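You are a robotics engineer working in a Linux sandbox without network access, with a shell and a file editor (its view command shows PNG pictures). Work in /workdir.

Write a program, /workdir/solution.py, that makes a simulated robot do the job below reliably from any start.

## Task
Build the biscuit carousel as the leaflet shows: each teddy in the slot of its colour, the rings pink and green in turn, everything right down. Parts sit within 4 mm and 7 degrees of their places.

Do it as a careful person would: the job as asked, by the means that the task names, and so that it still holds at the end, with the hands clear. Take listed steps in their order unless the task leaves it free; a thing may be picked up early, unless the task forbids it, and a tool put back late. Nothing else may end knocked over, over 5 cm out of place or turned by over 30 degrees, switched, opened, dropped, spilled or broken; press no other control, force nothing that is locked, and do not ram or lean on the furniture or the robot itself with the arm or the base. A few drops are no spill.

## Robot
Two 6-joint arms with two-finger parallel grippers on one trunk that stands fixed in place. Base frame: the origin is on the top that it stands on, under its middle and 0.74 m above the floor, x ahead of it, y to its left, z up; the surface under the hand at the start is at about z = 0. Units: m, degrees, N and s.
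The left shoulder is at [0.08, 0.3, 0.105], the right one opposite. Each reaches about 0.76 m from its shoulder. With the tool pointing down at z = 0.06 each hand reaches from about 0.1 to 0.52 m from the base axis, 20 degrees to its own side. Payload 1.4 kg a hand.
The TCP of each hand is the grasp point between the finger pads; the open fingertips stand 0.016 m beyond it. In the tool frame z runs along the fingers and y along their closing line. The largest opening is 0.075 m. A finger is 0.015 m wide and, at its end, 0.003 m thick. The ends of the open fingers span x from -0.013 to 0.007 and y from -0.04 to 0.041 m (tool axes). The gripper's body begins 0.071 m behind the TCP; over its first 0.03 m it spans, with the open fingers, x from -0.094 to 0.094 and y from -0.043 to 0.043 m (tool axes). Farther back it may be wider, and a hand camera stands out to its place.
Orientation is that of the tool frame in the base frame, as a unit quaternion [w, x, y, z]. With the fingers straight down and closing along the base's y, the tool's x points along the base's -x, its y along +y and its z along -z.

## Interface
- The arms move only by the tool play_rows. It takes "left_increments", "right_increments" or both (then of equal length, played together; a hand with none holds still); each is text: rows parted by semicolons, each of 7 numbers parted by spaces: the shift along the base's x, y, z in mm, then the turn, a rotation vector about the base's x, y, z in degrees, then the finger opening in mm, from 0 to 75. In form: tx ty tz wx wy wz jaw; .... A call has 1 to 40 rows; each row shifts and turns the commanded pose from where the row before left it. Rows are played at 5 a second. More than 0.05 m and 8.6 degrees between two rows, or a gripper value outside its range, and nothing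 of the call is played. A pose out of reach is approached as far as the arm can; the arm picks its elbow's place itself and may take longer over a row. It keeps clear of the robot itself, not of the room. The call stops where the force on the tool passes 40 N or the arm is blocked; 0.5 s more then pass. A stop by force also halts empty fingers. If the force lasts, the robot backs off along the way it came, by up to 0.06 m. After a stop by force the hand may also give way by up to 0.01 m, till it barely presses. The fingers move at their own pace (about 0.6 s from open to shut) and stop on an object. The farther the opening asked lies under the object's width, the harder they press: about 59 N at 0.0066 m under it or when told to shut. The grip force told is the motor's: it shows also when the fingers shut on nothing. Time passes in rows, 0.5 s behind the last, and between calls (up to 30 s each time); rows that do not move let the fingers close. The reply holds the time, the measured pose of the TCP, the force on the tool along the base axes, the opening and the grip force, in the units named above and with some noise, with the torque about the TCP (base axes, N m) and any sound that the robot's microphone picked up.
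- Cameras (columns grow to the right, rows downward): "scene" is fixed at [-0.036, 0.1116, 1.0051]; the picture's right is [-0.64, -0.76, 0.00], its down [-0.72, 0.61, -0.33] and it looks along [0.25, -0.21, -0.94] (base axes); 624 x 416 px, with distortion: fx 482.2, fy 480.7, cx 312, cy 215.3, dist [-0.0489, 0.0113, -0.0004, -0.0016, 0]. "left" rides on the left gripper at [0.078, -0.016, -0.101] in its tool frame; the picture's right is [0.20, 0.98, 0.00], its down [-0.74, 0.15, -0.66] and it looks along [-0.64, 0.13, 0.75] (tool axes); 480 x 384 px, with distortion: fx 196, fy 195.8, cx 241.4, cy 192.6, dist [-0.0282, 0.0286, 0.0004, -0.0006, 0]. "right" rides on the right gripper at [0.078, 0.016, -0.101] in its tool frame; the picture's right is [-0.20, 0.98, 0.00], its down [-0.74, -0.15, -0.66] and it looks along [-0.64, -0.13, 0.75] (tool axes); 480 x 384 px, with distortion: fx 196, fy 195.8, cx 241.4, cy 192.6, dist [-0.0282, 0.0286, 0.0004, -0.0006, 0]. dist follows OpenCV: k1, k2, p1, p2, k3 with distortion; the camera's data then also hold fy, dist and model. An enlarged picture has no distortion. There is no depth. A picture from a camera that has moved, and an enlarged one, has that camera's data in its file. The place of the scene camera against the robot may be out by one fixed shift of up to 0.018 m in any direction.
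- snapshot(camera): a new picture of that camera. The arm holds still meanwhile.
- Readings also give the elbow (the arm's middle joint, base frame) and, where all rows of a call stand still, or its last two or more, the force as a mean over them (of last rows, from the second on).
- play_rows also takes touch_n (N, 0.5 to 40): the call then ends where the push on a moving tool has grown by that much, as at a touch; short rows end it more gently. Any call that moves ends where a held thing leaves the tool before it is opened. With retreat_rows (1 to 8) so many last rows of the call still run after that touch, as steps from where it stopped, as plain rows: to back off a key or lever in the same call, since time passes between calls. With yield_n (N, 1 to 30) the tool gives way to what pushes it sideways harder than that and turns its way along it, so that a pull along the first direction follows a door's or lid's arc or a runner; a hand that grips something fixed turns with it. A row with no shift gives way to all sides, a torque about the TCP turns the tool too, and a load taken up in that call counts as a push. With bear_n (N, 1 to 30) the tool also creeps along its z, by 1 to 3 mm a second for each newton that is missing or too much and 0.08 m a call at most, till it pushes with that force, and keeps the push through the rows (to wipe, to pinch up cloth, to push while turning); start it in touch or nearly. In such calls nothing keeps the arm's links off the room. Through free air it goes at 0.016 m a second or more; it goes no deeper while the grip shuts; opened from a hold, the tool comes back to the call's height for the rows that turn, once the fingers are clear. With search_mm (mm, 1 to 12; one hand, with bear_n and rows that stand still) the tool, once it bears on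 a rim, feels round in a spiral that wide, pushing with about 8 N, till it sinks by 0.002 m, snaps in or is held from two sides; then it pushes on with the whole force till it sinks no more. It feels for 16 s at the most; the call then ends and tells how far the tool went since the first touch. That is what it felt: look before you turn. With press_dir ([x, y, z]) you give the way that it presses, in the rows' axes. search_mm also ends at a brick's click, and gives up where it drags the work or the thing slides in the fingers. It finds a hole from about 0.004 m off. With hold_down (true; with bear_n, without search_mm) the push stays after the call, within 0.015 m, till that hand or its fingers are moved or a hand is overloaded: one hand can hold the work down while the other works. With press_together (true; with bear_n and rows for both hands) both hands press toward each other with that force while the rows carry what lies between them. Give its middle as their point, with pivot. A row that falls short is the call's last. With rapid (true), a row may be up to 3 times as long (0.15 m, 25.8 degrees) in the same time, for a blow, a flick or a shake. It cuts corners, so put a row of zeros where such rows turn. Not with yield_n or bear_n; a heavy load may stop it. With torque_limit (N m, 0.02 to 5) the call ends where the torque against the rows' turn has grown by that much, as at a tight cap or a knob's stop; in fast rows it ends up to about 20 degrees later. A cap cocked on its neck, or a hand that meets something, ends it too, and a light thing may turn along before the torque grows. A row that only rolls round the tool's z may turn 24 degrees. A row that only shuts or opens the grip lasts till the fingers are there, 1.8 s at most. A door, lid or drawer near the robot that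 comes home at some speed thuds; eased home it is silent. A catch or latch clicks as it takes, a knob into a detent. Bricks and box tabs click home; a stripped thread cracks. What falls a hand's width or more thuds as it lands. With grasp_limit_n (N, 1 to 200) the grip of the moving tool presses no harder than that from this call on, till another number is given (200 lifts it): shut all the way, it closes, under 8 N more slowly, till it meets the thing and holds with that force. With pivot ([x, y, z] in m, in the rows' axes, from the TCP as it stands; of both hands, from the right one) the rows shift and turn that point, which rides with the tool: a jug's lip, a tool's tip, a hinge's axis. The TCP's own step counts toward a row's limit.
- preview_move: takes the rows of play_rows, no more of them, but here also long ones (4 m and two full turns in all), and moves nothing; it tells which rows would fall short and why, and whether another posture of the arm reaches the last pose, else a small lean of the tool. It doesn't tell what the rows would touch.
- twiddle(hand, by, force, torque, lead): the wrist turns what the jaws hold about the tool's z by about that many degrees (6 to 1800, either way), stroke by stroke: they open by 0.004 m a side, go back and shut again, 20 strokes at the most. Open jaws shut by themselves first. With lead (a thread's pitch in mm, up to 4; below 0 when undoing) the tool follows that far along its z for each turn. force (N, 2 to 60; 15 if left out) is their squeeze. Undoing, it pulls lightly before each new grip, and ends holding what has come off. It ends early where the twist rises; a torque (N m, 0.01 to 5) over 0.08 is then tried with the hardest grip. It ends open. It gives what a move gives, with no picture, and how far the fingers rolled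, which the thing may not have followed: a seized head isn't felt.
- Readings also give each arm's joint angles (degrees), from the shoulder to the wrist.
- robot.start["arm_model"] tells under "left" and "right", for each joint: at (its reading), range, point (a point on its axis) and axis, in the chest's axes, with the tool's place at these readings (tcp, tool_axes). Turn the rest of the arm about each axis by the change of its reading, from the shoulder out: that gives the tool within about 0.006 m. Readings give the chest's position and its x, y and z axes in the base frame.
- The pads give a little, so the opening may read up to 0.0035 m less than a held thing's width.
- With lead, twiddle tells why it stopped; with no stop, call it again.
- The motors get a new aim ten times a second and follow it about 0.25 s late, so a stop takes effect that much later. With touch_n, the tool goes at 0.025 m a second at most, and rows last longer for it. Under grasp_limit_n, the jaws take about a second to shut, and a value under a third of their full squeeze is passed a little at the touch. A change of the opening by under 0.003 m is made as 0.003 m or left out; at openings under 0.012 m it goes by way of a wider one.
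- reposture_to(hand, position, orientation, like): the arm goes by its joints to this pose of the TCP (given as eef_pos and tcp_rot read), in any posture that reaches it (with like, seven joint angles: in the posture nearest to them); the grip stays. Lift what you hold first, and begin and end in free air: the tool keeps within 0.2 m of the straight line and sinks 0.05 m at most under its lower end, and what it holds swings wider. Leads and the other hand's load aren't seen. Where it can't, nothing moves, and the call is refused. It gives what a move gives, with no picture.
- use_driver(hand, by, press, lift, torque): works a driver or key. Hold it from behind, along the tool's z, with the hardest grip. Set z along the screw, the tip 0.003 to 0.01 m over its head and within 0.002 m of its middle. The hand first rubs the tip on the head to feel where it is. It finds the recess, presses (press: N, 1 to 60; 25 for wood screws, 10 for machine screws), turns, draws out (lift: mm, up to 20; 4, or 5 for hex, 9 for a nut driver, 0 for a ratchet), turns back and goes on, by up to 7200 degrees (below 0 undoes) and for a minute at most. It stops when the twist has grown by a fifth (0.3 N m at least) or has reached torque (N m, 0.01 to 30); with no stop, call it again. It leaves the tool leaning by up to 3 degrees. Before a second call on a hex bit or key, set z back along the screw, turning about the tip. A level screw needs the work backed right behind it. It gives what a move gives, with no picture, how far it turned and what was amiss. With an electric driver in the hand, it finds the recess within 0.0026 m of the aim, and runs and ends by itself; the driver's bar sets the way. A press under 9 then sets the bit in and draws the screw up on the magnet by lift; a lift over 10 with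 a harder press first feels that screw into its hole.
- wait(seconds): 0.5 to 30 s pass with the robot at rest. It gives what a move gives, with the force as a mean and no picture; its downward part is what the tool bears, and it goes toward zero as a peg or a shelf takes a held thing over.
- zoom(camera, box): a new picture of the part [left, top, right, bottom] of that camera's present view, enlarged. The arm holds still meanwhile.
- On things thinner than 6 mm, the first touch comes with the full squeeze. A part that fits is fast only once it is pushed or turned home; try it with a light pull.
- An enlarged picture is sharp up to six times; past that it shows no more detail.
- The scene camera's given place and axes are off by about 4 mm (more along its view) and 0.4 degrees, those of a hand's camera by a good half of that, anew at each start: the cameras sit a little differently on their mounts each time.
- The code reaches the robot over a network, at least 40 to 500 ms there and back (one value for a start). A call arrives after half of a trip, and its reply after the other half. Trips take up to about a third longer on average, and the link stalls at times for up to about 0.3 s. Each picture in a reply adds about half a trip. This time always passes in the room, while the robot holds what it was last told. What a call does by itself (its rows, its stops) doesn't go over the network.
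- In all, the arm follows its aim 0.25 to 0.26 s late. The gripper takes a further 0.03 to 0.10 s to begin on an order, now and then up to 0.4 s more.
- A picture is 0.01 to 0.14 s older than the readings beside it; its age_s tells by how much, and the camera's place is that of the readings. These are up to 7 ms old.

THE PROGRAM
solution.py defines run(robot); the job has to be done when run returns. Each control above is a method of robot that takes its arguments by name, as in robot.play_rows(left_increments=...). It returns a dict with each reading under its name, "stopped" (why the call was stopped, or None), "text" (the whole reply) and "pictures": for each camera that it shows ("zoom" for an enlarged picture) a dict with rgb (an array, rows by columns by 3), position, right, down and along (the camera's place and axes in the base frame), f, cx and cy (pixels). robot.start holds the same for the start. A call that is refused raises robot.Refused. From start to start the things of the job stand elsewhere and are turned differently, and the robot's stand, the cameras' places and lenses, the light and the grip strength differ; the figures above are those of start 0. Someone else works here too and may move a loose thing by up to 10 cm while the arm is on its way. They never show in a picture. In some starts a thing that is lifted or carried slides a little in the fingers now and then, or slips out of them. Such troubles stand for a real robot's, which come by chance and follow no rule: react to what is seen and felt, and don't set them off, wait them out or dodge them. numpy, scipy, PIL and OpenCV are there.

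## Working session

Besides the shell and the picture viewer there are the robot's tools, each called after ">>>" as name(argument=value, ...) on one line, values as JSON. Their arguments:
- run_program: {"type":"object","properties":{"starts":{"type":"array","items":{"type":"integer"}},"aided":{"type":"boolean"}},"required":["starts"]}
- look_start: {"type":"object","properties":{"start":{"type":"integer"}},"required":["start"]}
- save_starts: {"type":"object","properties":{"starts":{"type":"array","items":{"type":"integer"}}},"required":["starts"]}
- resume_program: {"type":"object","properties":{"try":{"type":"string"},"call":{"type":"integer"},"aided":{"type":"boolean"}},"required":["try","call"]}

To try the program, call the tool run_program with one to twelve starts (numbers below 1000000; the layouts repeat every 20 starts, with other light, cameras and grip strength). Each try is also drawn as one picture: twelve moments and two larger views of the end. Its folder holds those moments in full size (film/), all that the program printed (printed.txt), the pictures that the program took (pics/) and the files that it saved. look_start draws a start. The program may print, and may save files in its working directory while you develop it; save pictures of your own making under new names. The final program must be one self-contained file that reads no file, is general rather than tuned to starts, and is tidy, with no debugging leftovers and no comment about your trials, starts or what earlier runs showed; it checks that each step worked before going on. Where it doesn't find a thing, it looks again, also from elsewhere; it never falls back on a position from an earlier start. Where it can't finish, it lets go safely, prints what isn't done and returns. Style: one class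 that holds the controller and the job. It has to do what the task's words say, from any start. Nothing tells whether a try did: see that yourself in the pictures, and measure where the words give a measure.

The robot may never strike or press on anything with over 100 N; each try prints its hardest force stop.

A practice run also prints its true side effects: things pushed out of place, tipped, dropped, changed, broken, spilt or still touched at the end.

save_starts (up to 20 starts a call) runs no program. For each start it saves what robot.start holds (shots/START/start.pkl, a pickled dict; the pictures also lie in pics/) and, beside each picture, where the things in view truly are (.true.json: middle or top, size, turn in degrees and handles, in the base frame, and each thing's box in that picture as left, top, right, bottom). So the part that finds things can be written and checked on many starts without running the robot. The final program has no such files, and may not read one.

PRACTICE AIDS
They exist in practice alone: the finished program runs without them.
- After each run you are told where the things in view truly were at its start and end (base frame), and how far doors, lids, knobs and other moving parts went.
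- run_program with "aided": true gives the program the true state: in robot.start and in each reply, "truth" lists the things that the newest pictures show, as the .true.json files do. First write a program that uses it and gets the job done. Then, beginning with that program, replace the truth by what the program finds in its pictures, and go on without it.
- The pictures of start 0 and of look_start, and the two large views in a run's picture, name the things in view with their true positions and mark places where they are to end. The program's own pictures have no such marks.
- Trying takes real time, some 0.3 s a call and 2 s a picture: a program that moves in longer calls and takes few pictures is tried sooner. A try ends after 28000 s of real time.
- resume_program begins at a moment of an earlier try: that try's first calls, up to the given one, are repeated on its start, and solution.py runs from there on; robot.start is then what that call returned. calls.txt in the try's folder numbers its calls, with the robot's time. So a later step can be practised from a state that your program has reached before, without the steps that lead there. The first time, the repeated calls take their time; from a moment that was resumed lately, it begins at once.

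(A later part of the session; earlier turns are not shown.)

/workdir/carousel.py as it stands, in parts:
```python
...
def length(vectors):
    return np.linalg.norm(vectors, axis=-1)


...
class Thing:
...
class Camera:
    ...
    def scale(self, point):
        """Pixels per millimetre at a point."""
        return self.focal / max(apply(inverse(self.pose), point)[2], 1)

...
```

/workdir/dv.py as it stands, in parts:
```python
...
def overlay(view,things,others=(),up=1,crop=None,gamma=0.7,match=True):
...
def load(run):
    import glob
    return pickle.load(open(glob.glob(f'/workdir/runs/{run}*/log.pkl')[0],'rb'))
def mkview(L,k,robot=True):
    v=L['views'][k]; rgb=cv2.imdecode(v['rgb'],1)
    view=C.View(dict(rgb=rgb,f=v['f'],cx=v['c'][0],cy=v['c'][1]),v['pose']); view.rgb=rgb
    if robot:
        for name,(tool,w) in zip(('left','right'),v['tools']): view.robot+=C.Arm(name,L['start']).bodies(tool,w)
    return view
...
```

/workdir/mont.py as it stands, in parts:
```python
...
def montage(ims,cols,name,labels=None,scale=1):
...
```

>>> run_program(starts=[36,39,43,46,53,34,22,25,28,30,27,31], aided=true)

```text
start 36: the program ran to its end; ended at 1125 s after 701 calls; force stops 0; side effects: none; picture: runs/043_start36/film.png
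truly, at the start (base frame, m): carousel base middle [0.325, -0.01, 0.065], turned -95.0 degrees; carousel teddy middle [0.351, 0.225, 0.042], turned -90.0 degrees; striped sugar pole middle [0.416, 0.351, 0.067], turned -90.0 degrees; meringue middle [0.228, -0.175, 0.017], turned -90.0 degrees; carousel teddy middle [0.351, 0.345, 0.042], turned -90.0 degrees; striped sugar pole middle [0.416, 0.303, 0.067], turned -90.0 degrees; meringue middle [0.228, -0.225, 0.017], turned -90.0 degrees; carousel teddy middle [0.351, 0.165, 0.042], turned -90.0 degrees; striped sugar pole middle [0.416, 0.255, 0.067], turned -90.0 degrees; meringue middle [0.228, -0.275, 0.017], turned -90.0 degrees; carousel teddy middle [0.351, 0.285, 0.042], turned -90.0 degrees; striped sugar pole middle [0.416, 0.207, 0.067], turned -90.0 degrees; meringue middle [0.228, -0.325, 0.017], turned -90.0 degrees; ring biscuit middle [0.241, 0.366, 0.016], turned 135.0 degrees; ring biscuit middle [0.281, 0.255, 0.016], turned -90.0 degrees; ring biscuit middle [0.281, 0.173, 0.016], turned -90.0 degrees
truly, at the end (base frame, m): carousel base middle [0.324, -0.01, 0.065], turned -95.0 degrees; carousel teddy middle [0.266, -0.005, 0.047], turned -93.0 degrees; striped sugar pole middle [0.278, -0.049, 0.067], turned -149.0 degrees; meringue middle [0.368, 0.031, 0.129], turned -138.0 degrees; carousel teddy middle [0.318, -0.067, 0.047], turned 175.0 degrees; striped sugar pole middle [0.284, 0.035, 0.067], turned -148.0 degrees; meringue middle [0.364, -0.054, 0.129], turned -66.0 degrees; carousel teddy middle [0.381, -0.015, 0.047], turned -95.0 degrees; striped sugar pole middle [0.363, -0.055, 0.067], turned -140.0 degrees; meringue middle [0.283, 0.034, 0.129], turned -65.0 degrees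; carousel teddy middle [0.328, 0.048, 0.047], turned -5.0 degrees; striped sugar pole middle [0.369, 0.03, 0.067], turned -132.0 degrees; meringue middle [0.279, -0.05, 0.129], turned -110.0 degrees; carousel roof middle [0.323, -0.01, 0.133], turned -92.0 degrees; heart topper middle [0.322, -0.009, 0.172], turned -94.0 degrees; lined tin middle [0.316, -0.25, 0.005], turned -90.0 degrees
placed 19 retries 0 real 2513

start 39: the program ran to its end; ended at 1185 s after 771 calls; force stops 0; side effects: none; picture: runs/043_start39/film.png
truly, at the start (base frame, m): carousel base middle [0.356, -0.257, 0.065], turned -86.0 degrees; carousel teddy middle [0.401, -0.025, 0.042], turned -90.0 degrees; striped sugar pole middle [0.466, 0.101, 0.067], turned -90.0 degrees; meringue middle [0.278, -0.425, 0.017], turned -90.0 degrees; carousel teddy middle [0.401, 0.095, 0.042], turned -90.0 degrees; striped sugar pole middle [0.466, 0.053, 0.067], turned -90.0 degrees; meringue middle [0.278, -0.475, 0.017], turned -90.0 degrees; carousel teddy middle [0.401, -0.085, 0.042], turned -90.0 degrees; striped sugar pole middle [0.466, 0.005, 0.067], turned -90.0 degrees; meringue middle [0.278, -0.525, 0.017], turned -90.0 degrees; carousel teddy middle [0.401, 0.035, 0.042], turned -90.0 degrees; striped sugar pole middle [0.466, -0.043, 0.067], turned -90.0 degrees; meringue middle [0.278, -0.575, 0.017], turned -90.0 degrees; ring biscuit middle [0.314, 0.116, 0.016], turned 12.0 degrees; ring biscuit middle [0.331, 0.005, 0.016], turned -90.0 degrees; ring biscuit middle [0.298, -0.107, 0.016], turned -161.0 degrees
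truly, at the end (base frame, m): carousel base middle [0.354, -0.257, 0.065], turned -86.0 degrees; carousel teddy middle [0.296, -0.261, 0.047], turned -86.0 degrees; striped sugar pole middle [0.311, -0.216, 0.067], turned -117.0 degrees; meringue middle [0.314, -0.215, 0.129], turned -82.0 degrees; carousel teddy middle [0.359, -0.315, 0.047], turned -176.0 degrees; striped sugar pole middle [0.314, -0.301, 0.067], turned -133.0 degrees; meringue middle [0.313, -0.3, 0.129], turned -16.0 degrees; meringue middle [0.397, -0.214, 0.129], turned 1.0 degrees; meringue middle [0.398, -0.299, 0.129], turned -32.0 degrees; ring biscuit middle [0.354, -0.256, 0.036], turned -46.0 degrees; carousel roof middle [0.356, -0.257, 0.133], turned -90.0 degrees; heart topper middle [0.357, -0.258, 0.172], turned -89.0 degrees; lined tin middle [0.366, -0.5, 0.005], turned -90.0 degrees; carousel leaflet middle [0.612, -0.248, 0.133], turned -89.0 degrees
placed 19 retries 2 real 2692

start 43: the program ran to its end; ended at 2240 s after 987 calls; force stops 0; side effects: none; picture: runs/043_start43/film.png
truly, at the start (base frame, m): carousel base middle [0.301, -0.105, 0.065], turned -84.0 degrees; carousel teddy middle [0.348, 0.131, 0.042], turned -89.0 degrees; striped sugar pole middle [0.412, 0.257, 0.067], turned -89.0 degrees; meringue middle [0.22, -0.271, 0.017], turned -90.0 degrees; carousel teddy middle [0.347, 0.251, 0.042], turned -89.0 degrees; striped sugar pole middle [0.412, 0.209, 0.067], turned -89.0 degrees; carousel teddy middle [0.348, 0.071, 0.042], turned -89.0 degrees; striped sugar pole middle [0.412, 0.161, 0.067], turned -89.0 degrees; meringue middle [0.22, -0.371, 0.017], turned -90.0 degrees; carousel teddy middle [0.347, 0.191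, 0.042], turned -89.0 degrees; striped sugar pole middle [0.413, 0.113, 0.067], turned -89.0 degrees; meringue middle [0.22, -0.421, 0.017], turned -90.0 degrees; ring biscuit middle [0.291, 0.27, 0.016], turned -26.0 degrees; ring biscuit middle [0.277, 0.16, 0.016], turned -89.0 degrees; ring biscuit middle [0.261, 0.045, 0.016], turned -7.0 degrees; ring biscuit middle [0.188, 0.207, 0.016], turned -46.0 degrees
truly, at the end (base frame, m): carousel base middle [0.3, -0.105, 0.065], turned -84.0 degrees; carousel teddy middle [0.242, -0.112, 0.047], turned -84.0 degrees; striped sugar pole middle [0.348, -0.142, 0.067], turned -136.0 degrees; meringue middle [0.337, -0.058, 0.129], turned 9.0 degrees; carousel teddy middle [0.306, -0.163, 0.047], turned 7.0 degrees; striped sugar pole middle [0.338, -0.058, 0.067], turned -125.0 degrees; meringue middle [0.253, -0.07, 0.129], turned -149.0 degrees; carousel teddy middle [0.358, -0.099, 0.047], turned -84.0 degrees; striped sugar pole middle [0.264, -0.153, 0.067], turned -126.0 degrees; meringue middle [0.265, -0.154, 0.129], turned 7.0 degrees; carousel teddy middle [0.294, -0.047, 0.047], turned 4.0 degrees; striped sugar pole middle [0.253, -0.068, 0.067], turned -115.0 degrees; meringue middle [0.349, -0.141, 0.129], turned -155.0 degrees; ring biscuit middle [0.301, -0.105, 0.1], turned -75.0 degrees; carousel roof middle [0.301, -0.105, 0.133], turned -82.0 degrees; heart topper middle [0.303, -0.104, 0.172], turned -83.0 degrees
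placed 19 retries 19 real 3881

start 46: the program ran to its end; ended at 1098 s after 675 calls; force stops 0; side effects: none; picture: runs/043_start46/film.png
truly, at the start (base frame, m): carousel base middle [0.358, -0.052, 0.065], turned -95.0 degrees; carousel teddy middle [0.401, 0.175, 0.042], turned -90.0 degrees; striped sugar pole middle [0.466, 0.301, 0.067], turned -90.0 degrees; meringue middle [0.267, -0.222, 0.017], turned -93.0 degrees; carousel teddy middle [0.401, 0.295, 0.042], turned -90.0 degrees; striped sugar pole middle [0.466, 0.253, 0.067], turned -90.0 degrees; meringue middle [0.265, -0.272, 0.017], turned -93.0 degrees; carousel teddy middle [0.401, 0.115, 0.042], turned -90.0 degrees; striped sugar pole middle [0.466, 0.205, 0.067], turned -90.0 degrees; meringue middle [0.262, -0.322, 0.017], turned -93.0 degrees; carousel teddy middle [0.401, 0.235, 0.042], turned -90.0 degrees; striped sugar pole middle [0.466, 0.157, 0.067], turned -90.0 degrees; meringue middle [0.259, -0.372, 0.017], turned -93.0 degrees; ring biscuit middle [0.331, 0.287, 0.016], turned -90.0 degrees; ring biscuit middle [0.331, 0.205, 0.016], turned -90.0 degrees; ring biscuit middle [0.333, 0.101, 0.016], turned 30.0 degrees
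truly, at the end (base frame, m): carousel base middle [0.357, -0.051, 0.065], turned -95.0 degrees; carousel teddy middle [0.302, -0.047, 0.047], turned -95.0 degrees; striped sugar pole middle [0.398, -0.095, 0.067], turned -142.0 degrees; meringue middle [0.399, -0.01, 0.129], turned -123.0 degrees; carousel teddy middle [0.352, -0.109, 0.047], turned 174.0 degrees; striped sugar pole middle [0.401, -0.011, 0.067], turned -139.0 degrees; meringue middle [0.315, -0.01, 0.129], turned -66.0 degrees; carousel teddy middle [0.416, -0.055, 0.047], turned -95.0 degrees; striped sugar pole middle [0.317, -0.007, 0.067], turned -134.0 degrees; meringue middle [0.314, -0.092, 0.129], turned -35.0 degrees; carousel teddy middle [0.362, 0.007, 0.047], turned -5.0 degrees; striped sugar pole middle [0.313, -0.091, 0.067], turned -129.0 degrees; meringue middle [0.399, -0.094, 0.129], turned -19.0 degrees; ring biscuit middle [0.356, -0.051, 0.068], turned -142.0 degrees; ring biscuit middle [0.357, -0.052, 0.052], turned -140.0 degrees; ring biscuit middle [0.357, -0.05, 0.036], turned -21.0 degrees
placed 19 retries 0 real 2472

start 53: the program ran to its end; ended at 1703 s after 804 calls; force stops 0; side effects: none; picture: runs/043_start53/film.png
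truly, at the start (base frame, m): carousel base middle [0.313, -0.108, 0.065], turned -91.0 degrees; carousel teddy middle [0.351, 0.125, 0.042], turned -90.0 degrees; striped sugar pole middle [0.416, 0.251, 0.067], turned -90.0 degrees; meringue middle [0.206, -0.272, 0.017], turned -87.0 degrees; carousel teddy middle [0.351, 0.245, 0.042], turned -90.0 degrees; striped sugar pole middle [0.416, 0.203, 0.067], turned -90.0 degrees; meringue middle [0.208, -0.322, 0.017], turned -87.0 degrees; carousel teddy middle [0.351, 0.065, 0.042], turned -90.0 degrees; striped sugar pole middle [0.416, 0.155, 0.067], turned -90.0 degrees; carousel teddy middle [0.351, 0.185, 0.042], turned -90.0 degrees; striped sugar pole middle [0.416, 0.107, 0.067], turned -90.0 degrees; meringue middle [0.213, -0.422, 0.017], turned -87.0 degrees; ring biscuit middle [0.263, 0.325, 0.008], turned -78.0 degrees; ring biscuit middle [0.281, 0.155, 0.016], turned -90.0 degrees; ring biscuit middle [0.293, 0.039, 0.016], turned -113.0 degrees; ring biscuit middle [0.15, 0.225, 0.008], turned -117.0 degrees
truly, at the end (base frame, m): carousel base middle [0.31, -0.11, 0.065], turned -91.0 degrees; carousel teddy middle [0.252, -0.109, 0.047], turned -91.0 degrees; striped sugar pole middle [0.353, -0.068, 0.067], turned -136.0 degrees; meringue middle [0.267, -0.151, 0.129], turned -30.0 degrees; carousel teddy middle [0.308, -0.168, 0.047], turned -2.0 degrees; striped sugar pole middle [0.351, -0.153, 0.067], turned -134.0 degrees; meringue middle [0.269, -0.066, 0.129], turned -46.0 degrees; carousel teddy middle [0.368, -0.11, 0.047], turned -90.0 degrees; striped sugar pole middle [0.268, -0.066, 0.067], turned -121.0 degrees; meringue middle [0.352, -0.152, 0.129], turned -147.0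 degrees; carousel teddy middle [0.311, -0.051, 0.047], turned -1.0 degrees; striped sugar pole middle [0.267, -0.151, 0.067], turned -63.0 degrees; meringue middle [0.353, -0.069, 0.129], turned 32.0 degrees; ring biscuit middle [0.31, -0.109, 0.1], turned -65.0 degrees; ring biscuit middle [0.31, -0.111, 0.052], turned -151.0 degrees; carousel roof middle [0.311, -0.11, 0.133], turned -1.0 degrees
placed 19 retries 1 real 3385

start 34: the program ran to its end; ended at 2798 s after 1082 calls; force stops 0; side effects: none; picture: runs/043_start34/film.png
truly, at the start (base frame, m): carousel base middle [0.35, -0.05, 0.065], turned -85.0 degrees; carousel teddy middle [0.401, 0.175, 0.042], turned -90.0 degrees; striped sugar pole middle [0.466, 0.301, 0.067], turned -90.0 degrees; meringue middle [0.266, -0.222, 0.017], turned -92.0 degrees; carousel teddy middle [0.401, 0.295, 0.042], turned -90.0 degrees; striped sugar pole middle [0.466, 0.253, 0.067], turned -90.0 degrees; meringue middle [0.264, -0.272, 0.017], turned -92.0 degrees; carousel teddy middle [0.401, 0.115, 0.042], turned -90.0 degrees; striped sugar pole middle [0.466, 0.205, 0.067], turned -90.0 degrees; meringue middle [0.262, -0.322, 0.017], turned -92.0 degrees; carousel teddy middle [0.401, 0.235, 0.042], turned -90.0 degrees; striped sugar pole middle [0.466, 0.157, 0.067], turned -90.0 degrees; meringue middle [0.26, -0.372, 0.017], turned -92.0 degrees; ring biscuit middle [0.283, 0.328, 0.016], turned 112.0 degrees; ring biscuit middle [0.331, 0.205, 0.016], turned -90.0 degrees; ring biscuit middle [0.331, 0.123, 0.016], turned -90.0 degrees
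truly, at the end (base frame, m): carousel base middle [0.349, -0.051, 0.065], turned -86.0 degrees; carousel teddy middle [0.291, -0.055, 0.047], turned -85.0 degrees; striped sugar pole middle [0.392, -0.092, 0.067], turned -141.0 degrees; meringue middle [0.392, -0.009, 0.129], turned -153.0 degrees; carousel teddy middle [0.353, -0.109, 0.047], turned -176.0 degrees; striped sugar pole middle [0.39, -0.007, 0.067], turned -128.0 degrees; meringue middle [0.306, -0.092, 0.129], turned 12.0 degrees; carousel teddy middle [0.407, -0.045, 0.047], turned -86.0 degrees; striped sugar pole middle [0.308, -0.094, 0.067], turned -117.0 degrees; meringue middle [0.298, -0.006, 0.132], turned -74.0 degrees; carousel teddy middle [0.344, 0.007, 0.047], turned -176.0 degrees; striped sugar pole middle [0.305, -0.009, 0.067], turned -126.0 degrees; meringue middle [0.39, -0.093, 0.129], turned -20.0 degrees; ring biscuit middle [0.348, -0.05, 0.1], turned 55.0 degrees; ring biscuit middle [0.349, -0.051, 0.052], turned -146.0 degrees; ring biscuit middle [0.349, -0.05, 0.068], turned -146.0 degrees
placed 17 retries 8 real 4539

start 22: the program ran to its end; ended at 1343 s after 748 calls; force stops 0; side effects: none; picture: runs/043_start22/film.png
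truly, at the start (base frame, m): carousel base middle [0.352, -0.26, 0.065], turned -92.0 degrees; carousel teddy middle [0.401, -0.034, 0.042], turned -91.0 degrees; striped sugar pole middle [0.468, 0.091, 0.067], turned -91.0 degrees; meringue middle [0.243, -0.431, 0.017], turned -89.0 degrees; carousel teddy middle [0.403, 0.086, 0.042], turned -91.0 degrees; striped sugar pole middle [0.467, 0.043, 0.067], turned -91.0 degrees; meringue middle [0.244, -0.481, 0.017], turned -89.0 degrees; carousel teddy middle [0.401, -0.094, 0.042], turned -91.0 degrees; striped sugar pole middle [0.467, -0.005, 0.067], turned -91.0 degrees; meringue middle [0.245, -0.531, 0.017], turned -89.0 degrees; carousel teddy middle [0.402, 0.026, 0.042], turned -91.0 degrees; striped sugar pole middle [0.466, -0.053, 0.067], turned -91.0 degrees; meringue middle [0.246, -0.581, 0.017], turned -89.0 degrees; ring biscuit middle [0.342, 0.089, 0.016], turned -10.0 degrees; ring biscuit middle [0.332, -0.003, 0.016], turned -91.0 degrees; ring biscuit middle [0.311, -0.104, 0.016], turned -86.0 degrees
truly, at the end (base frame, m): carousel base middle [0.352, -0.26, 0.065], turned -92.0 degrees; carousel teddy middle [0.294, -0.257, 0.047], turned -93.0 degrees; striped sugar pole middle [0.308, -0.3, 0.067], turned -130.0 degrees; meringue middle [0.308, -0.297, 0.129], turned -53.0 degrees; carousel teddy middle [0.35, -0.318, 0.047], turned 178.0 degrees; striped sugar pole middle [0.314, -0.215, 0.067], turned -124.0 degrees; meringue middle [0.225, -0.055, 0.009], turned 38.0 degrees; carousel teddy middle [0.41, -0.263, 0.047], turned -94.0 degrees; meringue middle [0.39, -0.308, 0.129], turned -36.0 degrees; carousel teddy middle [0.354, -0.202, 0.047], turned 179.0 degrees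; striped sugar pole middle [0.398, -0.222, 0.067], turned -97.0 degrees; meringue middle [0.4, -0.224, 0.129], turned -5.0 degrees; ring biscuit middle [0.352, -0.261, 0.1], turned 3.0 degrees; carousel roof middle [0.353, -0.261, 0.133], turned -96.0 degrees; heart topper middle [0.354, -0.262, 0.172], turned -97.0 degrees; lined tin middle [0.333, -0.504, 0.005], turned -89.0 degrees
placed 19 retries 2 real 2854

start 25: the program ran to its end; ended at 1269 s after 704 calls; force stops 0; side effects: none; picture: runs/043_start25/film.png
truly, at the start (base frame, m): carousel base middle [0.352, 0.008, 0.065], turned -90.0 degrees; carousel teddy middle [0.401, 0.225, 0.042], turned -90.0 degrees; striped sugar pole middle [0.466, 0.351, 0.067], turned -90.0 degrees; meringue middle [0.275, -0.152, 0.017], turned -94.0 degrees; carousel teddy middle [0.401, 0.345, 0.042], turned -90.0 degrees; striped sugar pole middle [0.466, 0.303, 0.067], turned -90.0 degrees; meringue middle [0.271, -0.202, 0.017], turned -94.0 degrees; carousel teddy middle [0.401, 0.165, 0.042], turned -90.0 degrees; striped sugar pole middle [0.466, 0.255, 0.067], turned -90.0 degrees; meringue middle [0.267, -0.252, 0.017], turned -94.0 degrees; carousel teddy middle [0.401, 0.285, 0.042], turned -90.0 degrees; striped sugar pole middle [0.466, 0.207, 0.067], turned -90.0 degrees; meringue middle [0.263, -0.302, 0.017], turned -94.0 degrees; ring biscuit middle [0.331, 0.337, 0.016], turned -90.0 degrees; ring biscuit middle [0.331, 0.255, 0.016], turned -90.0 degrees; ring biscuit middle [0.331, 0.173, 0.016], turned -90.0 degrees
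truly, at the end (base frame, m): carousel base middle [0.291, -0.002, 0.065], turned -90.0 degrees; carousel teddy middle [0.231, -0.002, 0.047], turned -90.0 degrees; striped sugar pole middle [0.332, -0.047, 0.067], turned -138.0 degrees; meringue middle [0.33, -0.048, 0.129], turned -7.0 degrees; carousel teddy middle [0.292, -0.06, 0.047], turned 179.0 degrees; striped sugar pole middle [0.335, 0.038, 0.067], turned -137.0 degrees; meringue middle [0.336, 0.036, 0.129], turned -127.0 degrees; carousel teddy middle [0.349, -0.002, 0.047], turned -90.0 degrees; striped sugar pole middle [0.251, 0.042, 0.067], turned -135.0 degrees; meringue middle [0.253, 0.043, 0.129], turned -88.0 degrees; carousel teddy middle [0.292, 0.056, 0.047], turned 0.0 degrees; striped sugar pole middle [0.248, -0.042, 0.067], turned -129.0 degrees; meringue middle [0.247, -0.041, 0.129], turned -52.0 degrees; ring biscuit middle [0.291, -0.003, 0.068], turned -135.0 degrees; ring biscuit middle [0.292, -0.002, 0.052], turned -135.0 degrees; ring biscuit middle [0.292, -0.002, 0.1], turned -135.0 degrees
placed 19 retries 0 real 2747

start 28: the program ran to its end; ended at 1325 s after 711 calls; force stops 0; side effects: none; picture: runs/043_start28/film.png
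truly, at the start (base frame, m): carousel base middle [0.349, 0.044, 0.065], turned -89.0 degrees; carousel teddy middle [0.353, 0.275, 0.042], turned -88.0 degrees; striped sugar pole middle [0.414, 0.403, 0.067], turned -88.0 degrees; meringue middle [0.223, -0.109, 0.017], turned -90.0 degrees; carousel teddy middle [0.35, 0.395, 0.042], turned -88.0 degrees; striped sugar pole middle [0.416, 0.355, 0.067], turned -88.0 degrees; meringue middle [0.223, -0.159, 0.017], turned -90.0 degrees; carousel teddy middle [0.355, 0.215, 0.042], turned -88.0 degrees; striped sugar pole middle [0.417, 0.307, 0.067], turned -88.0 degrees; meringue middle [0.223, -0.209, 0.017], turned -90.0 degrees; carousel teddy middle [0.351, 0.335, 0.042], turned -88.0 degrees; striped sugar pole middle [0.418, 0.256, 0.067], turned -88.0 degrees; meringue middle [0.223, -0.259, 0.017], turned -90.0 degrees; ring biscuit middle [0.28, 0.385, 0.016], turned -88.0 degrees; ring biscuit middle [0.282, 0.303, 0.016], turned -88.0 degrees; ring biscuit middle [0.273, 0.197, 0.016], turned 20.0 degrees
truly, at the end (base frame, m): carousel base middle [0.348, 0.044, 0.065], turned -89.0 degrees; carousel teddy middle [0.29, 0.043, 0.047], turned -88.0 degrees; striped sugar pole middle [0.304, 0.085, 0.067], turned -152.0 degrees; meringue middle [0.391, 0.002, 0.129], turned -62.0 degrees; carousel teddy middle [0.349, -0.014, 0.047], turned -179.0 degrees; striped sugar pole middle [0.307, 0.0, 0.067], turned -148.0 degrees; meringue middle [0.39, 0.086, 0.129], turned -2.0 degrees; carousel teddy middle [0.406, 0.045, 0.047], turned -88.0 degrees; striped sugar pole middle [0.389, 0.087, 0.067], turned -140.0 degrees; meringue middle [0.306, 0.001, 0.129], turned -120.0 degrees; carousel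 teddy middle [0.347, 0.102, 0.047], turned -179.0 degrees; striped sugar pole middle [0.392, 0.002, 0.067], turned -123.0 degrees; meringue middle [0.305, 0.085, 0.129], turned -62.0 degrees; ring biscuit middle [0.348, 0.043, 0.068], turned -132.0 degrees; ring biscuit middle [0.348, 0.043, 0.084], turned -128.0 degrees; ring biscuit middle [0.347, 0.043, 0.1], turned -23.0 degrees
placed 19 retries 1 real 2793

start 30: the program ran to its end; ended at 1222 s after 773 calls; force stops 0; side effects: none; picture: runs/043_start30/film.png
truly, at the start (base frame, m): carousel base middle [0.38, -0.056, 0.065], turned -89.0 degrees; carousel teddy middle [0.401, 0.175, 0.042], turned -90.0 degrees; striped sugar pole middle [0.466, 0.301, 0.067], turned -90.0 degrees; meringue middle [0.243, -0.22, 0.017], turned -88.0 degrees; carousel teddy middle [0.401, 0.295, 0.042], turned -90.0 degrees; striped sugar pole middle [0.466, 0.253, 0.067], turned -90.0 degrees; meringue middle [0.244, -0.27, 0.017], turned -88.0 degrees; carousel teddy middle [0.401, 0.115, 0.042], turned -90.0 degrees; striped sugar pole middle [0.466, 0.205, 0.067], turned -90.0 degrees; meringue middle [0.246, -0.32, 0.017], turned -88.0 degrees; carousel teddy middle [0.401, 0.235, 0.042], turned -90.0 degrees; striped sugar pole middle [0.466, 0.157, 0.067], turned -90.0 degrees; ring biscuit middle [0.332, 0.389, 0.008], turned 47.0 degrees; ring biscuit middle [0.331, 0.205, 0.016], turned -90.0 degrees; ring biscuit middle [0.331, 0.123, 0.016], turned -90.0 degrees; ring biscuit middle [0.268, 0.246, 0.016], turned -90.0 degrees
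truly, at the end (base frame, m): carousel base middle [0.38, -0.056, 0.065], turned -89.0 degrees; carousel teddy middle [0.322, -0.058, 0.047], turned -89.0 degrees; striped sugar pole middle [0.42, -0.012, 0.067], turned -141.0 degrees; meringue middle [0.419, -0.01, 0.129], turned -144.0 degrees; carousel teddy middle [0.381, -0.117, 0.047], turned 1.0 degrees; striped sugar pole middle [0.34, -0.101, 0.067], turned -132.0 degrees; meringue middle [0.336, -0.018, 0.129], turned -54.0 degrees; carousel teddy middle [0.438, -0.055, 0.047], turned -88.0 degrees; striped sugar pole middle [0.425, -0.096, 0.067], turned -124.0 degrees; meringue middle [0.342, -0.102, 0.129], turned 20.0 degrees; carousel teddy middle [0.38, 0.002, 0.047], turned 0.0 degrees; striped sugar pole middle [0.336, -0.017, 0.067], turned -111.0 degrees; meringue middle [0.426, -0.094, 0.129], turned -8.0 degrees; ring biscuit middle [0.381, -0.056, 0.1], turned -14.0 degrees; ring biscuit middle [0.381, -0.056, 0.052], turned -134.0 degrees; ring biscuit middle [0.38, -0.057, 0.068], turned -133.0 degrees
placed 19 retries 1 real 2589

start 27: the program ran to its end; ended at 1258 s after 751 calls; force stops 0; side effects: none; picture: runs/043_start27/film.png
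truly, at the start (base frame, m): carousel base middle [0.307, -0.137, 0.065], turned -90.0 degrees; carousel teddy middle [0.351, 0.075, 0.042], turned -90.0 degrees; striped sugar pole middle [0.416, 0.201, 0.067], turned -90.0 degrees; meringue middle [0.23, -0.31, 0.017], turned -90.0 degrees; carousel teddy middle [0.351, 0.195, 0.042], turned -90.0 degrees; striped sugar pole middle [0.416, 0.153, 0.067], turned -90.0 degrees; carousel teddy middle [0.351, 0.015, 0.042], turned -90.0 degrees; striped sugar pole middle [0.416, 0.105, 0.067], turned -90.0 degrees; meringue middle [0.23, -0.41, 0.017], turned -90.0 degrees; carousel teddy middle [0.351, 0.135, 0.042], turned -90.0 degrees; striped sugar pole middle [0.416, 0.057, 0.067], turned -90.0 degrees; meringue middle [0.229, -0.46, 0.017], turned -90.0 degrees; ring biscuit middle [0.349, 0.301, 0.008], turned 128.0 degrees; ring biscuit middle [0.281, 0.105, 0.016], turned -90.0 degrees; ring biscuit middle [0.281, 0.023, 0.016], turned -90.0 degrees; ring biscuit middle [0.136, 0.179, 0.008], turned -121.0 degrees
truly, at the end (base frame, m): carousel base middle [0.307, -0.136, 0.065], turned -90.0 degrees; carousel teddy middle [0.249, -0.137, 0.047], turned -90.0 degrees; striped sugar pole middle [0.349, -0.094, 0.067], turned -132.0 degrees; meringue middle [0.264, -0.095, 0.129], turned -164.0 degrees; carousel teddy middle [0.306, -0.194, 0.047], turned 0.0 degrees; striped sugar pole middle [0.264, -0.179, 0.067], turned -130.0 degrees; meringue middle [0.265, -0.178, 0.129], turned 4.0 degrees; striped sugar pole middle [0.349, -0.178, 0.067], turned -101.0 degrees; meringue middle [0.348, -0.094, 0.129], turned 31.0 degrees; carousel teddy middle [0.306, -0.078, 0.047], turned 0.0 degrees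; meringue middle [0.349, -0.177, 0.129], turned -45.0 degrees; ring biscuit middle [0.307, -0.136, 0.1], turned 68.0 degrees; carousel roof middle [0.306, -0.136, 0.133], turned 1.0 degrees; heart topper middle [0.307, -0.136, 0.172], turned -89.0 degrees; lined tin middle [0.318, -0.385, 0.005], turned -90.0 degrees; peg board middle [0.315, 0.105, 0.012], turned -90.0 degrees
placed 19 retries 1 real 2562

start 31: the program ran to its end; ended at 1230 s after 756 calls; force stops 0; side effects: none; picture: runs/043_start31/film.png
truly, at the start (base frame, m): carousel base middle [0.33, -0.104, 0.065], turned -96.0 degrees; carousel teddy middle [0.401, 0.125, 0.042], turned -90.0 degrees; striped sugar pole middle [0.466, 0.251, 0.067], turned -90.0 degrees; meringue middle [0.278, -0.275, 0.017], turned -90.0 degrees; carousel teddy middle [0.401, 0.245, 0.042], turned -90.0 degrees; striped sugar pole middle [0.466, 0.203, 0.067], turned -90.0 degrees; meringue middle [0.278, -0.325, 0.017], turned -90.0 degrees; carousel teddy middle [0.401, 0.065, 0.042], turned -90.0 degrees; striped sugar pole middle [0.466, 0.155, 0.067], turned -90.0 degrees; meringue middle [0.278, -0.375, 0.017], turned -90.0 degrees; carousel teddy middle [0.401, 0.185, 0.042], turned -90.0 degrees; striped sugar pole middle [0.466, 0.107, 0.067], turned -90.0 degrees; meringue middle [0.278, -0.425, 0.017], turned -90.0 degrees; ring biscuit middle [0.331, 0.237, 0.016], turned -90.0 degrees; ring biscuit middle [0.331, 0.155, 0.016], turned -90.0 degrees; ring biscuit middle [0.331, 0.073, 0.016], turned -90.0 degrees
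truly, at the end (base frame, m): carousel base middle [0.329, -0.104, 0.065], turned -96.0 degrees; carousel teddy middle [0.271, -0.098, 0.047], turned -96.0 degrees; striped sugar pole middle [0.375, -0.066, 0.067], turned -143.0 degrees; meringue middle [0.286, -0.145, 0.129], turned -64.0 degrees; carousel teddy middle [0.322, -0.162, 0.047], turned -6.0 degrees; striped sugar pole middle [0.369, -0.15, 0.067], turned -129.0 degrees; meringue middle [0.29, -0.061, 0.129], turned -28.0 degrees; striped sugar pole middle [0.291, -0.059, 0.067], turned -122.0 degrees; meringue middle [0.371, -0.148, 0.129], turned -15.0 degrees; carousel teddy middle [0.335, -0.046, 0.047], turned -6.0 degrees; striped sugar pole middle [0.284, -0.144, 0.067], turned -126.0 degrees; meringue middle [0.374, -0.065, 0.129], turned 31.0 degrees; ring biscuit middle [0.328, -0.104, 0.036], turned -170.0 degrees; ring biscuit middle [0.33, -0.104, 0.084], turned -141.0 degrees; carousel roof middle [0.33, -0.105, 0.133], turned -2.0 degrees; heart topper middle [0.329, -0.104, 0.172], turned -93.0 degrees
placed 19 retries 1 real 2663
```

```bash
cd /workdir; grep -n "Trying\|Stopping\|Error\|Not in\|SOUND\|STOPPED" runs/043_start*/dev.txt | cut -c10-150
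```

```text
start22/dev.txt:378:Trying again: no viewpoint within reach.
start22/dev.txt:387:   STOPPED stopped in row 4 (right hand): the held thing left the tool; the commanded pose is now the measured one
start22/dev.txt:388:Trying again: the right arm stopped: stopped in row 4 (right hand): the held thing left the tool; the commanded pose is n
start22/dev.txt:397:   SOUND heard: thud
start27/dev.txt:180:Trying again: the right arm stopped: out of reach.
start27/dev.txt:379:   STOPPED stopped in row 1 (right hand): the held thing left the tool; the commanded pose is now the measured one
start28/dev.txt:12:Trying again: the pink ring is not where it was.
start30/dev.txt:214:Trying again: the yellow teddy does not sit in its seat.
start31/dev.txt:22:   STOPPED stopped in row 14 (right hand): the held thing left the tool; the commanded pose is now the measured one
start31/dev.txt:23:   SOUND heard: thud
start31/dev.txt:24:Trying again: the right arm stopped: stopped in row 14 (right hand): the held thing left the tool; the commanded pose is n
start34/dev.txt:420:Trying again: the pale meringue does not sit in its seat.
start34/dev.txt:425:Trying again: the pale meringue is not where it was.
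start34/dev.txt:454:Trying again: no arm can bring a pale meringue to its seat.
start34/dev.txt:482:Trying again: no arm can bring a pale meringue to its seat.
start34/dev.txt:486:Trying again: no arm can bring a pale meringue to its seat.
start34/dev.txt:515:Trying again: no arm can bring a pale meringue to its seat.
start34/dev.txt:545:Trying again: no arm can bring a pale meringue to its seat.
start34/dev.txt:572:Trying again: the pale meringue is not where it was.
start34/dev.txt:574:Stopping: the pale meringue could not be placed.
start34/dev.txt:575:Not in place: pale meringue, pink heart.
start39/dev.txt:417:Trying again: the pale meringue lies otherwise in the fingers than planned.
start39/dev.txt:423:Trying again: no arm can bring a pale meringue to its seat.
start43/dev.txt:135:Trying again: the purple teddy is not where it was.
start43/dev.txt:140:Trying again: the purple teddy is not where it was.
start43/dev.txt:170:Trying again: the left arm cannot reach where it should go.
start43/dev.txt:366:Trying again: the pale meringue is not where it was.
start43/dev.txt:370:Trying again: the pale meringue is not where it was.
start43/dev.txt:378:Trying again: the pale meringue is not where it was.
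start43/dev.txt:387:Trying again: the pale meringue is not where it was.
start43/dev.txt:391:Trying again: the pale meringue is not where it was.
start43/dev.txt:416:Trying again: the pale meringue is not where it was.
start43/dev.txt:421:Trying again: the pale meringue is not where it was.
start43/dev.txt:426:Trying again: the pale meringue is not where it was.
start43/dev.txt:431:Trying again: the pale meringue is not where it was.
start43/dev.txt:436:Trying again: the pale meringue is not where it was.
start43/dev.txt:441:Trying again: the pale meringue is not where it was.
start43/dev.txt:446:Trying again: the pale meringue is not where it was.
start43/dev.txt:470:Trying again: the pale meringue is not where it was.
start43/dev.txt:475:Trying again: the pale meringue is not where it was.
start43/dev.txt:480:Trying again: the pale meringue is not where it was.
start43/dev.txt:507:Trying again: the pale meringue is not where it was.
start53/dev.txt:325:Trying again: the red pole does not sit in its seat.
start53/dev.txt:397:   STOPPED stopped in row 1 (right hand): the held thing left the tool; the commanded pose is now the measured one
start53/dev.txt:417:   STOPPED stopped in row 1 (right hand): the held thing left the tool; the commanded pose is now the measured one
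```

```bash
cd /workdir; sed -n 335,420p runs/043_start22/dev.txt | cut -c1-230
```

```text
[549 t1019]  INSPECT [0.9 1.3]
[549 t1019] checkpoint
[549 t1019] PLAN pale meringue right cost 14 tilt 24 width 22 short 0 posts 3
[551 t1027]  locate v217 meringue like 1.00 [ 243.5 -530.5   17.7] moved [-0.4  1.   0.5  0.  -0.1  0. ] TRUE [ 245. -531.   17.] yaw -89.0 tilt 0
[553 t1030]  locate v218 meringue like 0.96 [ 244.2 -531.    17. ] moved [ 0.6 -0.5 -0.8 -0.1 -0.1  0. ] TRUE [ 245. -531.   17.] yaw -89.0 tilt 0
[556 t1034]  locate v219 meringue like 0.92 [ 243.8 -531.4   17.4] moved [-0.4 -0.4  0.4 -0.  -0.   0. ] TRUE [ 245. -531.   17.] yaw -89.0 tilt 0
[567 t1048]  held width 22.1 force 3.8 steps 10
[571 t1055]  sight v220 meringue 0.95/98 0.90/260; 0.95/96 0.91/262; part [-0.3  0.3  0.8  0.1  0.3 -0.2] base [ 4.   1.4 -1.3 -0.   0.4 -4.5] TRUE [ 389. -307.  153.] yaw -32.0 tilt 1
[571 t1055]    above [-0.   0.6 24.7]
     g[ 0.3 -0.3 -7.6] miss [ 0.4 -1.2 -0.8] Fz 1.7 sq 3.3
[574 t1058]  sight v222 meringue 0.96/99 0.93/248; part [ 0.   0.4  0.7 -0.1  0.2 -0.1] base [ 4.   1.5 -1.6 -0.   0.4 -4.5] TRUE [ 390. -308.  144.] yaw -36.0 tilt 0
[574 t1058]    above [ 0.7 -0.9 15.9]
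     g[-1.1  0.9 -1.9] miss [ 0.7 -0.8  1.2] Fz 2.1 sq 3.4
     g[-0.7  0.8 -1.2] miss [-0.6  1.2 -0.7] Fz 1.5 sq 3.5
     g[ 0.7 -1.1  0.7] miss [-1.2 -0.3 -0.3] Fz -0.6 sq 3.6
     g[1.2 0.3 0.3] miss [ 2.5 -0.4  1.1] Fz -0.8 sq 3.4
     T[-2.4  0.4 -8.1] miss [ 0.9 -0.5  0.8] Fz 1.1 sq 4.0
     T[-0.8  0.4 -5.3] miss [ 0.5  1.  -0.3] Fz 0.7 sq 3.4
     T[-0.5 -0.9 -3.7] miss [0.9 0.  1.6] Fz 1.3 sq 2.9
[583 t1068]  sight v224 meringue 0.93/72 0.94/258; part [ 0.1  0.4  0.2 -0.4  0.1  0.1] base [ 2.4  2.7 -0.4  0.7  1.2 -4.5] TRUE [ 390. -307.  128.] yaw -36.0 tilt 1
[583 t1068]    above [ 0.9  0.7 -0.2]
[587 t1073]  sight v226 meringue 0.99/116 0.92/241; part [ 1.9 -1.2 -1.6 -1.3 -1.2  0.1] base [ 4.   1.8 -1.5  0.1  0.4 -4.3] TRUE [ 389. -307.  129.] yaw -37.0 tilt 0
[587 t1073]  INSPECT [0.5 2.1]
[587 t1073] checkpoint
[587 t1073] PLAN pale meringue right cost 14 tilt 24 width 22 short 0 posts 3
[590 t1082]  locate v228 meringue like 1.00 [ 243.2 -480.9   17. ] moved [ 0.   0.8  0.5 -0.  -0.1 -0. ] TRUE [ 244. -481.   17.] yaw -89.0 tilt 0
[592 t1086]  locate v229 meringue like 0.96 [ 243.2 -481.2   17.1] moved [-0.  -0.4  0.  -0.1 -0.1  0. ] TRUE [ 244. -481.   17.] yaw -89.0 tilt 0
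[595 t1090]  locate v230 meringue like 0.90 [ 243.3 -480.9   17.4] moved [ 0.1  0.4  0.3 -0.1  0.   0. ] TRUE [ 244. -481.   17.] yaw -89.0 tilt 0
[606 t1104]  held width 22.1 force 4.1 steps 10
[610 t1112] MOVEBASE [ 5.1  1.1 -0.7  0.3 -0.  -4.5] TRUE [ 352. -260.   65.] yaw -92.0 tilt 0
[610 t1112]  sight v231 meringue 0.82/119 0.85/303; 0.69/124 0.87/296; part [-3.7 -0.8  4.8 -0.4  0.9  0.3] base [ 0.   0.  -0.7  0.3 -0.   0. ] TRUE [ 307. -218.  153.] yaw -16.0 tilt 0
[610 t1112]    above [-2.6 -5.  21.7]
     g[ 2.4  6.1 -4.9] miss [ 1.  -0.8 -1.1] Fz 1.0 sq 3.9
[613 t1116]  sight v233 meringue 0.79/135 0.87/289; 0.68/140 0.88/285; part [-2.  -0.   5.1 -0.4  0.5  0.1] base [-0.3  0.9 -1.   0.1  0.2  0. ] TRUE [ 311. -213.  147.] yaw -21.0 tilt 1
[613 t1116]    above [ 4.7 -2.4 12.3]
     g[-5.1  2.4  1.7] miss [-0.1 -0.5 -0.1] Fz 0.1 sq 3.8
     T[ 0.1  0.6 -6.9] miss [-0.4 -0.5  0.1] Fz 1.4 sq 3.5
     T[ 0.4  0.4 -4.6] miss [0.4 0.4 1.2] Fz 1.3 sq 2.7
     T[-0.3 -0.3 -5.2] miss [ 0.3 -0.1  0.1] Fz 1.6 sq 1.2
[619 t1123]  sight v235 meringue 0.79/141 0.86/290; 0.84/142 0.87/293; part [ 4.6  1.1 -3.4 -0.4 -6.7  0.2] base [ 0.8 -0.3 -1.2 -0.   0.  -0.8] TRUE [ 301. -210.  132.] yaw -33.0 tilt 33
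[619 t1123]    above [-5.3  1.8  1.4]
[623 t1128]  sight v237 meringue 0.66/220 0.88/355; part [-5.4  2.   0.3  0.6 -0.2  0.1] base [ 0.1  0.2 -0.8  0.   0.1 -0.5] TRUE [ 301. -211.  132.] yaw -33.0 tilt 33
[623 t1128]  INSPECT [6.4 0.7]
Trying again: no viewpoint within reach.
[623 t1128] RECOVER [('left', 'None', 0.0, 75.1), ('right', 'None', 0.2, 35.6)]
[627 t1140] PLAN pale meringue right cost 14 tilt 24 width 22 short 0 posts 3
[631 t1152]  locate v239 meringue like 0.99 [ 242.2 -432.1   17. ] moved [ 0.9 -1.4 -1.  -0.1 -0.  -0. ] TRUE [ 243. -431.   17.] yaw -89.0 tilt 0
[633 t1156]  locate v240 meringue like 1.00 [ 242.4 -430.5   17.4] moved [ 0.2  1.5  0.3 -0.2 -0.1 -0. ] TRUE [ 243. -431.   17.] yaw -89.0 tilt 0
[636 t1159]  locate v241 meringue like 1.00 [ 242.8 -430.5   17.2] moved [ 0.4 -0.  -0.2 -0.1 -0.1 -0. ] TRUE [ 243. -431.   17.] yaw -89.0 tilt 0
[650 t1177]  held width 22.1 force 4.2 steps 13
[654 t1185]  sight v242 meringue 0.90/108 0.90/296; 0.87/105 0.89/295; part [-0.2  0.3  0.2 -0.7  0.1  0.3] base [ 0.4 -0.6 -1.4  0.1  0.1 -0.7] TRUE [ 317. -215.  154.] yaw -66.0 tilt 0
[654 t1185]    above [ 1.4 -0.8 26.2]
   STOPPED stopped in row 4 (right hand): the held thing left the tool; the commanded pose is now the measured one
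Trying again: the right arm stopped: stopped in row 4 (right hand): the held thing left the tool; the commanded pose is now the measured one.
[655 t1188] RECOVER [('left', 'None', 0.1, 75.1), ('right', 'pale meringue', 4.0, 22.1)]
[659 t1198] PLAN pale meringue right cost 33 tilt 24 width 22 short 0 posts 3
[663 t1208]  sight v244 meringue 0.92/106 0.86/346; 0.74/152 0.84/328; part [ 0.  -0.4  0.4 -1.   1.9  0.5] base [-0.2  1.3 -0.9  0.2 -0.  -0.6] TRUE [ 314. -213.  150.] yaw -37.0 tilt 4
[663 t1208]    above [-1.6  0.4 22.3]
     g[ 0.9 -0.3 -5.5] miss [ 0.1 -0.3 -1.2] Fz 0.9 sq 3.3
[666 t1210]  sight v246 meringue 0.90/102 0.87/326; 0.67/132 0.88/312; part [ 0.6  0.6  0.6 -0.7 -0.   0.4] base [ 0.2  0.4 -0.9  0.1 -0.1 -0.6] TRUE [ 315. -213.  144.] yaw -38.0 tilt 2
[666 t1210]    above [-0.6  0.8 15.2]
     g[ 0.1 -0.7 -1.2] miss [-0.2 -0.2  0.4] Fz 1.1 sq 4.1
   SOUND heard: thud
     T[ 0.1  0.1 -7.5] miss [-0.4  0.6 -0.6] Fz 1.4 sq 3.9
     T[ 0.4 -0.6 -3.9] miss [-0.2 -1.2  0. ] Fz 2.3 sq 3.9
     T[ 0.2  1.2 -4. ] miss [ 0.4 -0.4 -0.4] Fz 2.8 sq 3.2
[672 t1217] MOVEBASE [ 4.8 -6.   0.3 -3.5 -2.3 -1. ] TRUE [ 352. -260.   65.] yaw -92.0 tilt 0
[672 t1217]  sight v248 meringue 0.94/106 0.90/309; part [-0.1  0.4  0.2  0.2 -0.6 -0.4] base [ 0.  -0.   0.3 -3.5 -2.3 -0.1] TRUE [ 315. -214.  126.] yaw -39.0 tilt 2
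[672 t1217]    above [-0.5 -0.9  1.3]
[676 t1222] MOVEBASE [-4.   5.7 -0.9  0.   0.1  1. ] TRUE [ 352. -260.   65.] yaw -92.0 tilt 0
[676 t1222]  sight v250 meringue 0.84/114 0.90/361; part [-3.3  5.5 -0.7  0.7 -0.4  0. ] base [ 0.   0.  -0.9  0.   0.1 -0. ] TRUE [ 316. -215.  129.] yaw -39.0 tilt 0
[676 t1222]  INSPECT [0.5 0.8]
[676 t1222] checkpoint
[676 t1222] PLAN pale meringue right cost 20 tilt 35 width 22 short 0 posts 3
[679 t1230]  locate v252 meringue like 0.98 [ 316.3 -214.4  128.4] moved [ 1.2 -8.3 -0.8 -6.2 -4.2  4.5] TRUE [ 316. -215.  129.] yaw -39.0 tilt 0
[681 t1234]  locate v253 meringue like 0.75 [ 317.3 -213.5  126.9] moved [ 1.3 -1.2 -1.6 -3.4 -1.4  1.7] TRUE [ 316. -215.  129.] yaw -39.0 tilt 0
[684 t1237]  locate v254 meringue like 0.84 [ 317.  -214.3  128.7] moved [ -0.9   1.9   2.    6.2 -10.2 128.4] TRUE [ 316. -215.  129.] yaw -39.0 tilt 0
[695 t1254]  held width 23.2 force 3.3 steps 10
[699 t1259]  sight v255 meringue 1.00/128 0.91/339; part [ 0.7  0.7  0.5  1.6  1.4 -1.3] base [-0.5  0.2 -1.2 -0.1  0.2  0.3] TRUE [ 305. -299.  151.] yaw -54.0 tilt 5
[699 t1259]    above [-1.6 -0.4 22.8]
     g[ 1.2 -0.2 -5.9] miss [-0.   0.2  0.7] Fz 2.2 sq 3.4
[702 t1262]  sight v257 meringue 0.98/123 0.90/337; 0.98/127 0.89/335; part [ 1.5 -0.3  1.3  0.8  1.4 -1. ] base [ 0.4  0.7 -1.3 -0.  -0.1  0.1] TRUE [ 306. -299.  144.] yaw -54.0 tilt 2
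[702 t1262]    above [-1.  -0.7 16.1]
     g[-0.   0.4 -2.3] miss [-0.   1.1 -0. ] Fz 1.6 sq 4.0
     g[ 0.  -1.1  0. ] miss [-0.1  0.5 -0.1] Fz 1.5 sq 4.2
     T[ 0.1 -0.5 -6.9] miss [-0.7 -0.1  0.6] Fz 0.3 sq 3.7
```

```bash
cd /workdir; sed -n 398,460p runs/043_start34/dev.txt | cut -c1-250
```

```text
[660 t1214]  locate v245 meringue like 0.92 [ 262.  -323.    17.2] moved [ 0.7 -0.5  0.6 -0.1 -0.   0. ] TRUE [ 262. -322.   17.] yaw -92.0 tilt 0
[662 t1217]  locate v246 meringue like 0.95 [ 261.4 -322.1   16.9] moved [-0.5  0.9 -0.2 -0.1 -0.1  0. ] TRUE [ 262. -322.   17.] yaw -92.0 tilt 0
[665 t1221]  locate v247 meringue like 0.94 [ 261.6 -322.8   17. ] moved [ 0.2 -0.7  0.1 -0.  -0.1 -0. ] TRUE [ 262. -322.   17.] yaw -92.0 tilt 0
[679 t1239]  held width 22.0 force 3.9 steps 13
[683 t1246]  sight v248 meringue 0.85/110 0.87/303; 0.63/121 0.86/298; part [-0.  -0.1  0.4 -0.7 -0.5  0.3] base [ 2.3 -0.5 -0.5  0.1 -0.2 -4.3] TRUE [303. -11. 152.] yaw -61.0 tilt 0
[683 t1246]    above [-3.  -4.5 23.3]
     g[ 3.1  5.1 -6.2] miss [-0.1 -1.  -0.9] Fz -2.4 sq 3.3
[686 t1249]  sight v250 meringue 0.78/136 0.87/280; 0.69/132 0.86/275; part [-2.4 -0.4  6.6 -0.7  1.3  0.3] base [ 1.2  0.1 -0.9 -0.1  0.  -4.3] TRUE [307.  -8. 145.] yaw -65.0 tilt 1
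[686 t1249]    above [ 5.2 -2.5 11.3]
     g[-5.9  2.5  2.4] miss [1.6 0.2 1.6] Fz -1.9 sq 4.0
     g[-1.5 -0.2 -1.6] miss [0.2 0.4 1.4] Fz 0.6 sq 3.4
     T[-0.1 -0.3 -8.4] miss [0.6 1.  0.9] Fz -0.2 sq 3.4
     T[-0.5 -1.  -5.4] miss [-0.1  0.7  1.9] Fz 2.5 sq 1.6
     T[ 0.1 -0.8 -5.9] miss [0.7 0.9 2.3] Fz 2.5 sq 2.0
[693 t1257]  sight v252 meringue 0.70/138 0.87/286; part [ 2.4  0.  -3.7  0.2 -0.6  0. ] base [ 1.2  0.6 -0.6 -0.  -0.  -3.8] TRUE [298.  -5. 133.] yaw -73.0 tilt 32
[693 t1257]    above [-2.5  0.9  2.9]
[697 t1261]  sight v254 meringue 0.75/220 0.88/342; part [-2.2  4.9  4.3 -1.  -1.   0.2] base [ 1.2  0.7 -0.9  0.1  0.  -3.9] TRUE [298.  -6. 132.] yaw -74.0 tilt 34
[697 t1261]  INSPECT [8.2 1.5]
[701 t1266]  sight v257 meringue 0.59/155 0.91/364; part [-0.9  4.8 -1.1  0.3  0.9  0.2] base [ 0.5  1.3 -0.6  0.2  0.1 -3.6] TRUE [298.  -6. 132.] yaw -74.0 tilt 34
[701 t1266]  INSPECT [4.4 0.8]
[705 t1271]  sight v260 meringue 0.85/184 0.90/384; part [-2.7  4.7  4.   0.  -0.9 -0.1] base [ 0.6  1.2 -0.7  0.1  0.1 -3.6] TRUE [298.  -6. 132.] yaw -74.0 tilt 34
[705 t1271]  INSPECT [7.6 1. ]
Trying again: the pale meringue does not sit in its seat.
[705 t1271] RECOVER [('left', 'None', 0.0, 74.7), ('right', 'None', 0.1, 35.5)]
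[709 t1284] PLAN pale meringue left cost 17 tilt 35 width 22 short 0 posts 3
[714 t1301]  locate v262 meringue like 0.75 [297.7  -3.9 133.5] moved [  1.8  -1.2   2.1 -21.  -21.4   0.6] TRUE [298.  -6. 132.] yaw -74.0 tilt 34
[716 t1305]  locate v263 meringue like 0.59 [297.7  -3.9 133.5] moved [0. 0. 0. 0. 0. 0.] TRUE [298.  -6. 132.] yaw -74.0 tilt 34
Trying again: the pale meringue is not where it was.
[716 t1305] RECOVER [('left', 'None', 0.0, 35.7), ('right', 'None', 0.0, 74.5)]
[722 t1324] stock v264
[724 t1328] stock v265
[726 t1334] stock v266
[728 t1339] stock v267
[731 t1344] stock v268 NO meringue 0.79 0.5 [ 338. -133.] e106;
[734 t1360] stock v270
[737 t1374] stock v271
[739 t1383] stock v272
[741 t1388] stock v273
[744 t1407] stock v274
[746 t1414] stock v275
[748 t1423] stock v276
[751 t1436] stock v277
[753 t1445] stock v278
[758 t1451] stock v279 NO meringue 0.89 0.7 [ 429. -397.] e164; NO meringue 0.8 0.61 [ 401. -399.] e146; NO meringue 0.77 0.63 [ 413. -402.] e158;
[761 t1468] stock v283
[763 t1477] stock v284
[766 t1496] stock v285
[768 t1505] stock v286
[770 t1513] stock v287
[773 t1521] stock v288 NO meringue 0.76 0.7 [ 526. -251.] e238;
[776 t1539] stock v290
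[779 t1554] stock v291
[781 t1562] stock v292
[783 t1572] stock v293
[785 t1587] stock v294
[785 t1587] checkpoint
Trying again: no arm can bring a pale meringue to its seat.
[785 t1587] RECOVER [('left', 'None', 0.1, 41.8), ('right', 'None', 0.1, 74.5)]
[791 t1606] stock v295
[793 t1610] stock v296
[796 t1615] stock v297 NO meringue 0.78 0.38 [ 391. -116.] e106;
[798 t1621] stock v299
[800 t1627] stock v300
```

```bash
cd /workdir; export OMP_NUM_THREADS=1 OPENBLAS_NUM_THREADS=1; cat > t22.py <<'EOF'
import dv,sys,cv2,numpy as np
from carousel import *
from mont import montage
ims=[];lab=[]
for run,ks in eval(sys.argv[1]):
    L=dv.load(run)
    for k in ks:
        r=L['views'][k]; v=dv.mkview(L,k); P,T=r['fitted']; v.pose=P; T=[Thing(*t) for t in T]
        others=[o for o in (Thing(*t) for t in r['things']) if not any(o.kind==t.kind and length(o.centre-t.centre)<15 for t in T)]
        up=max(1,int(round(5/v.scale(T[0].centre))))
        ims.append(dv.overlay(v,T,others,up=up,crop=(T[0].centre,170))[::-1,::-1]); lab.append('%s %d %s x%d'%(run[-2:],k,r['arm'][0],up))
montage(ims,4,'m',lab)
EOF
python3 t22.py "[('043_start22',[231,232,233,234]),('043_start34',[248,249,250,251])]"
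```

```text
(no output)
```

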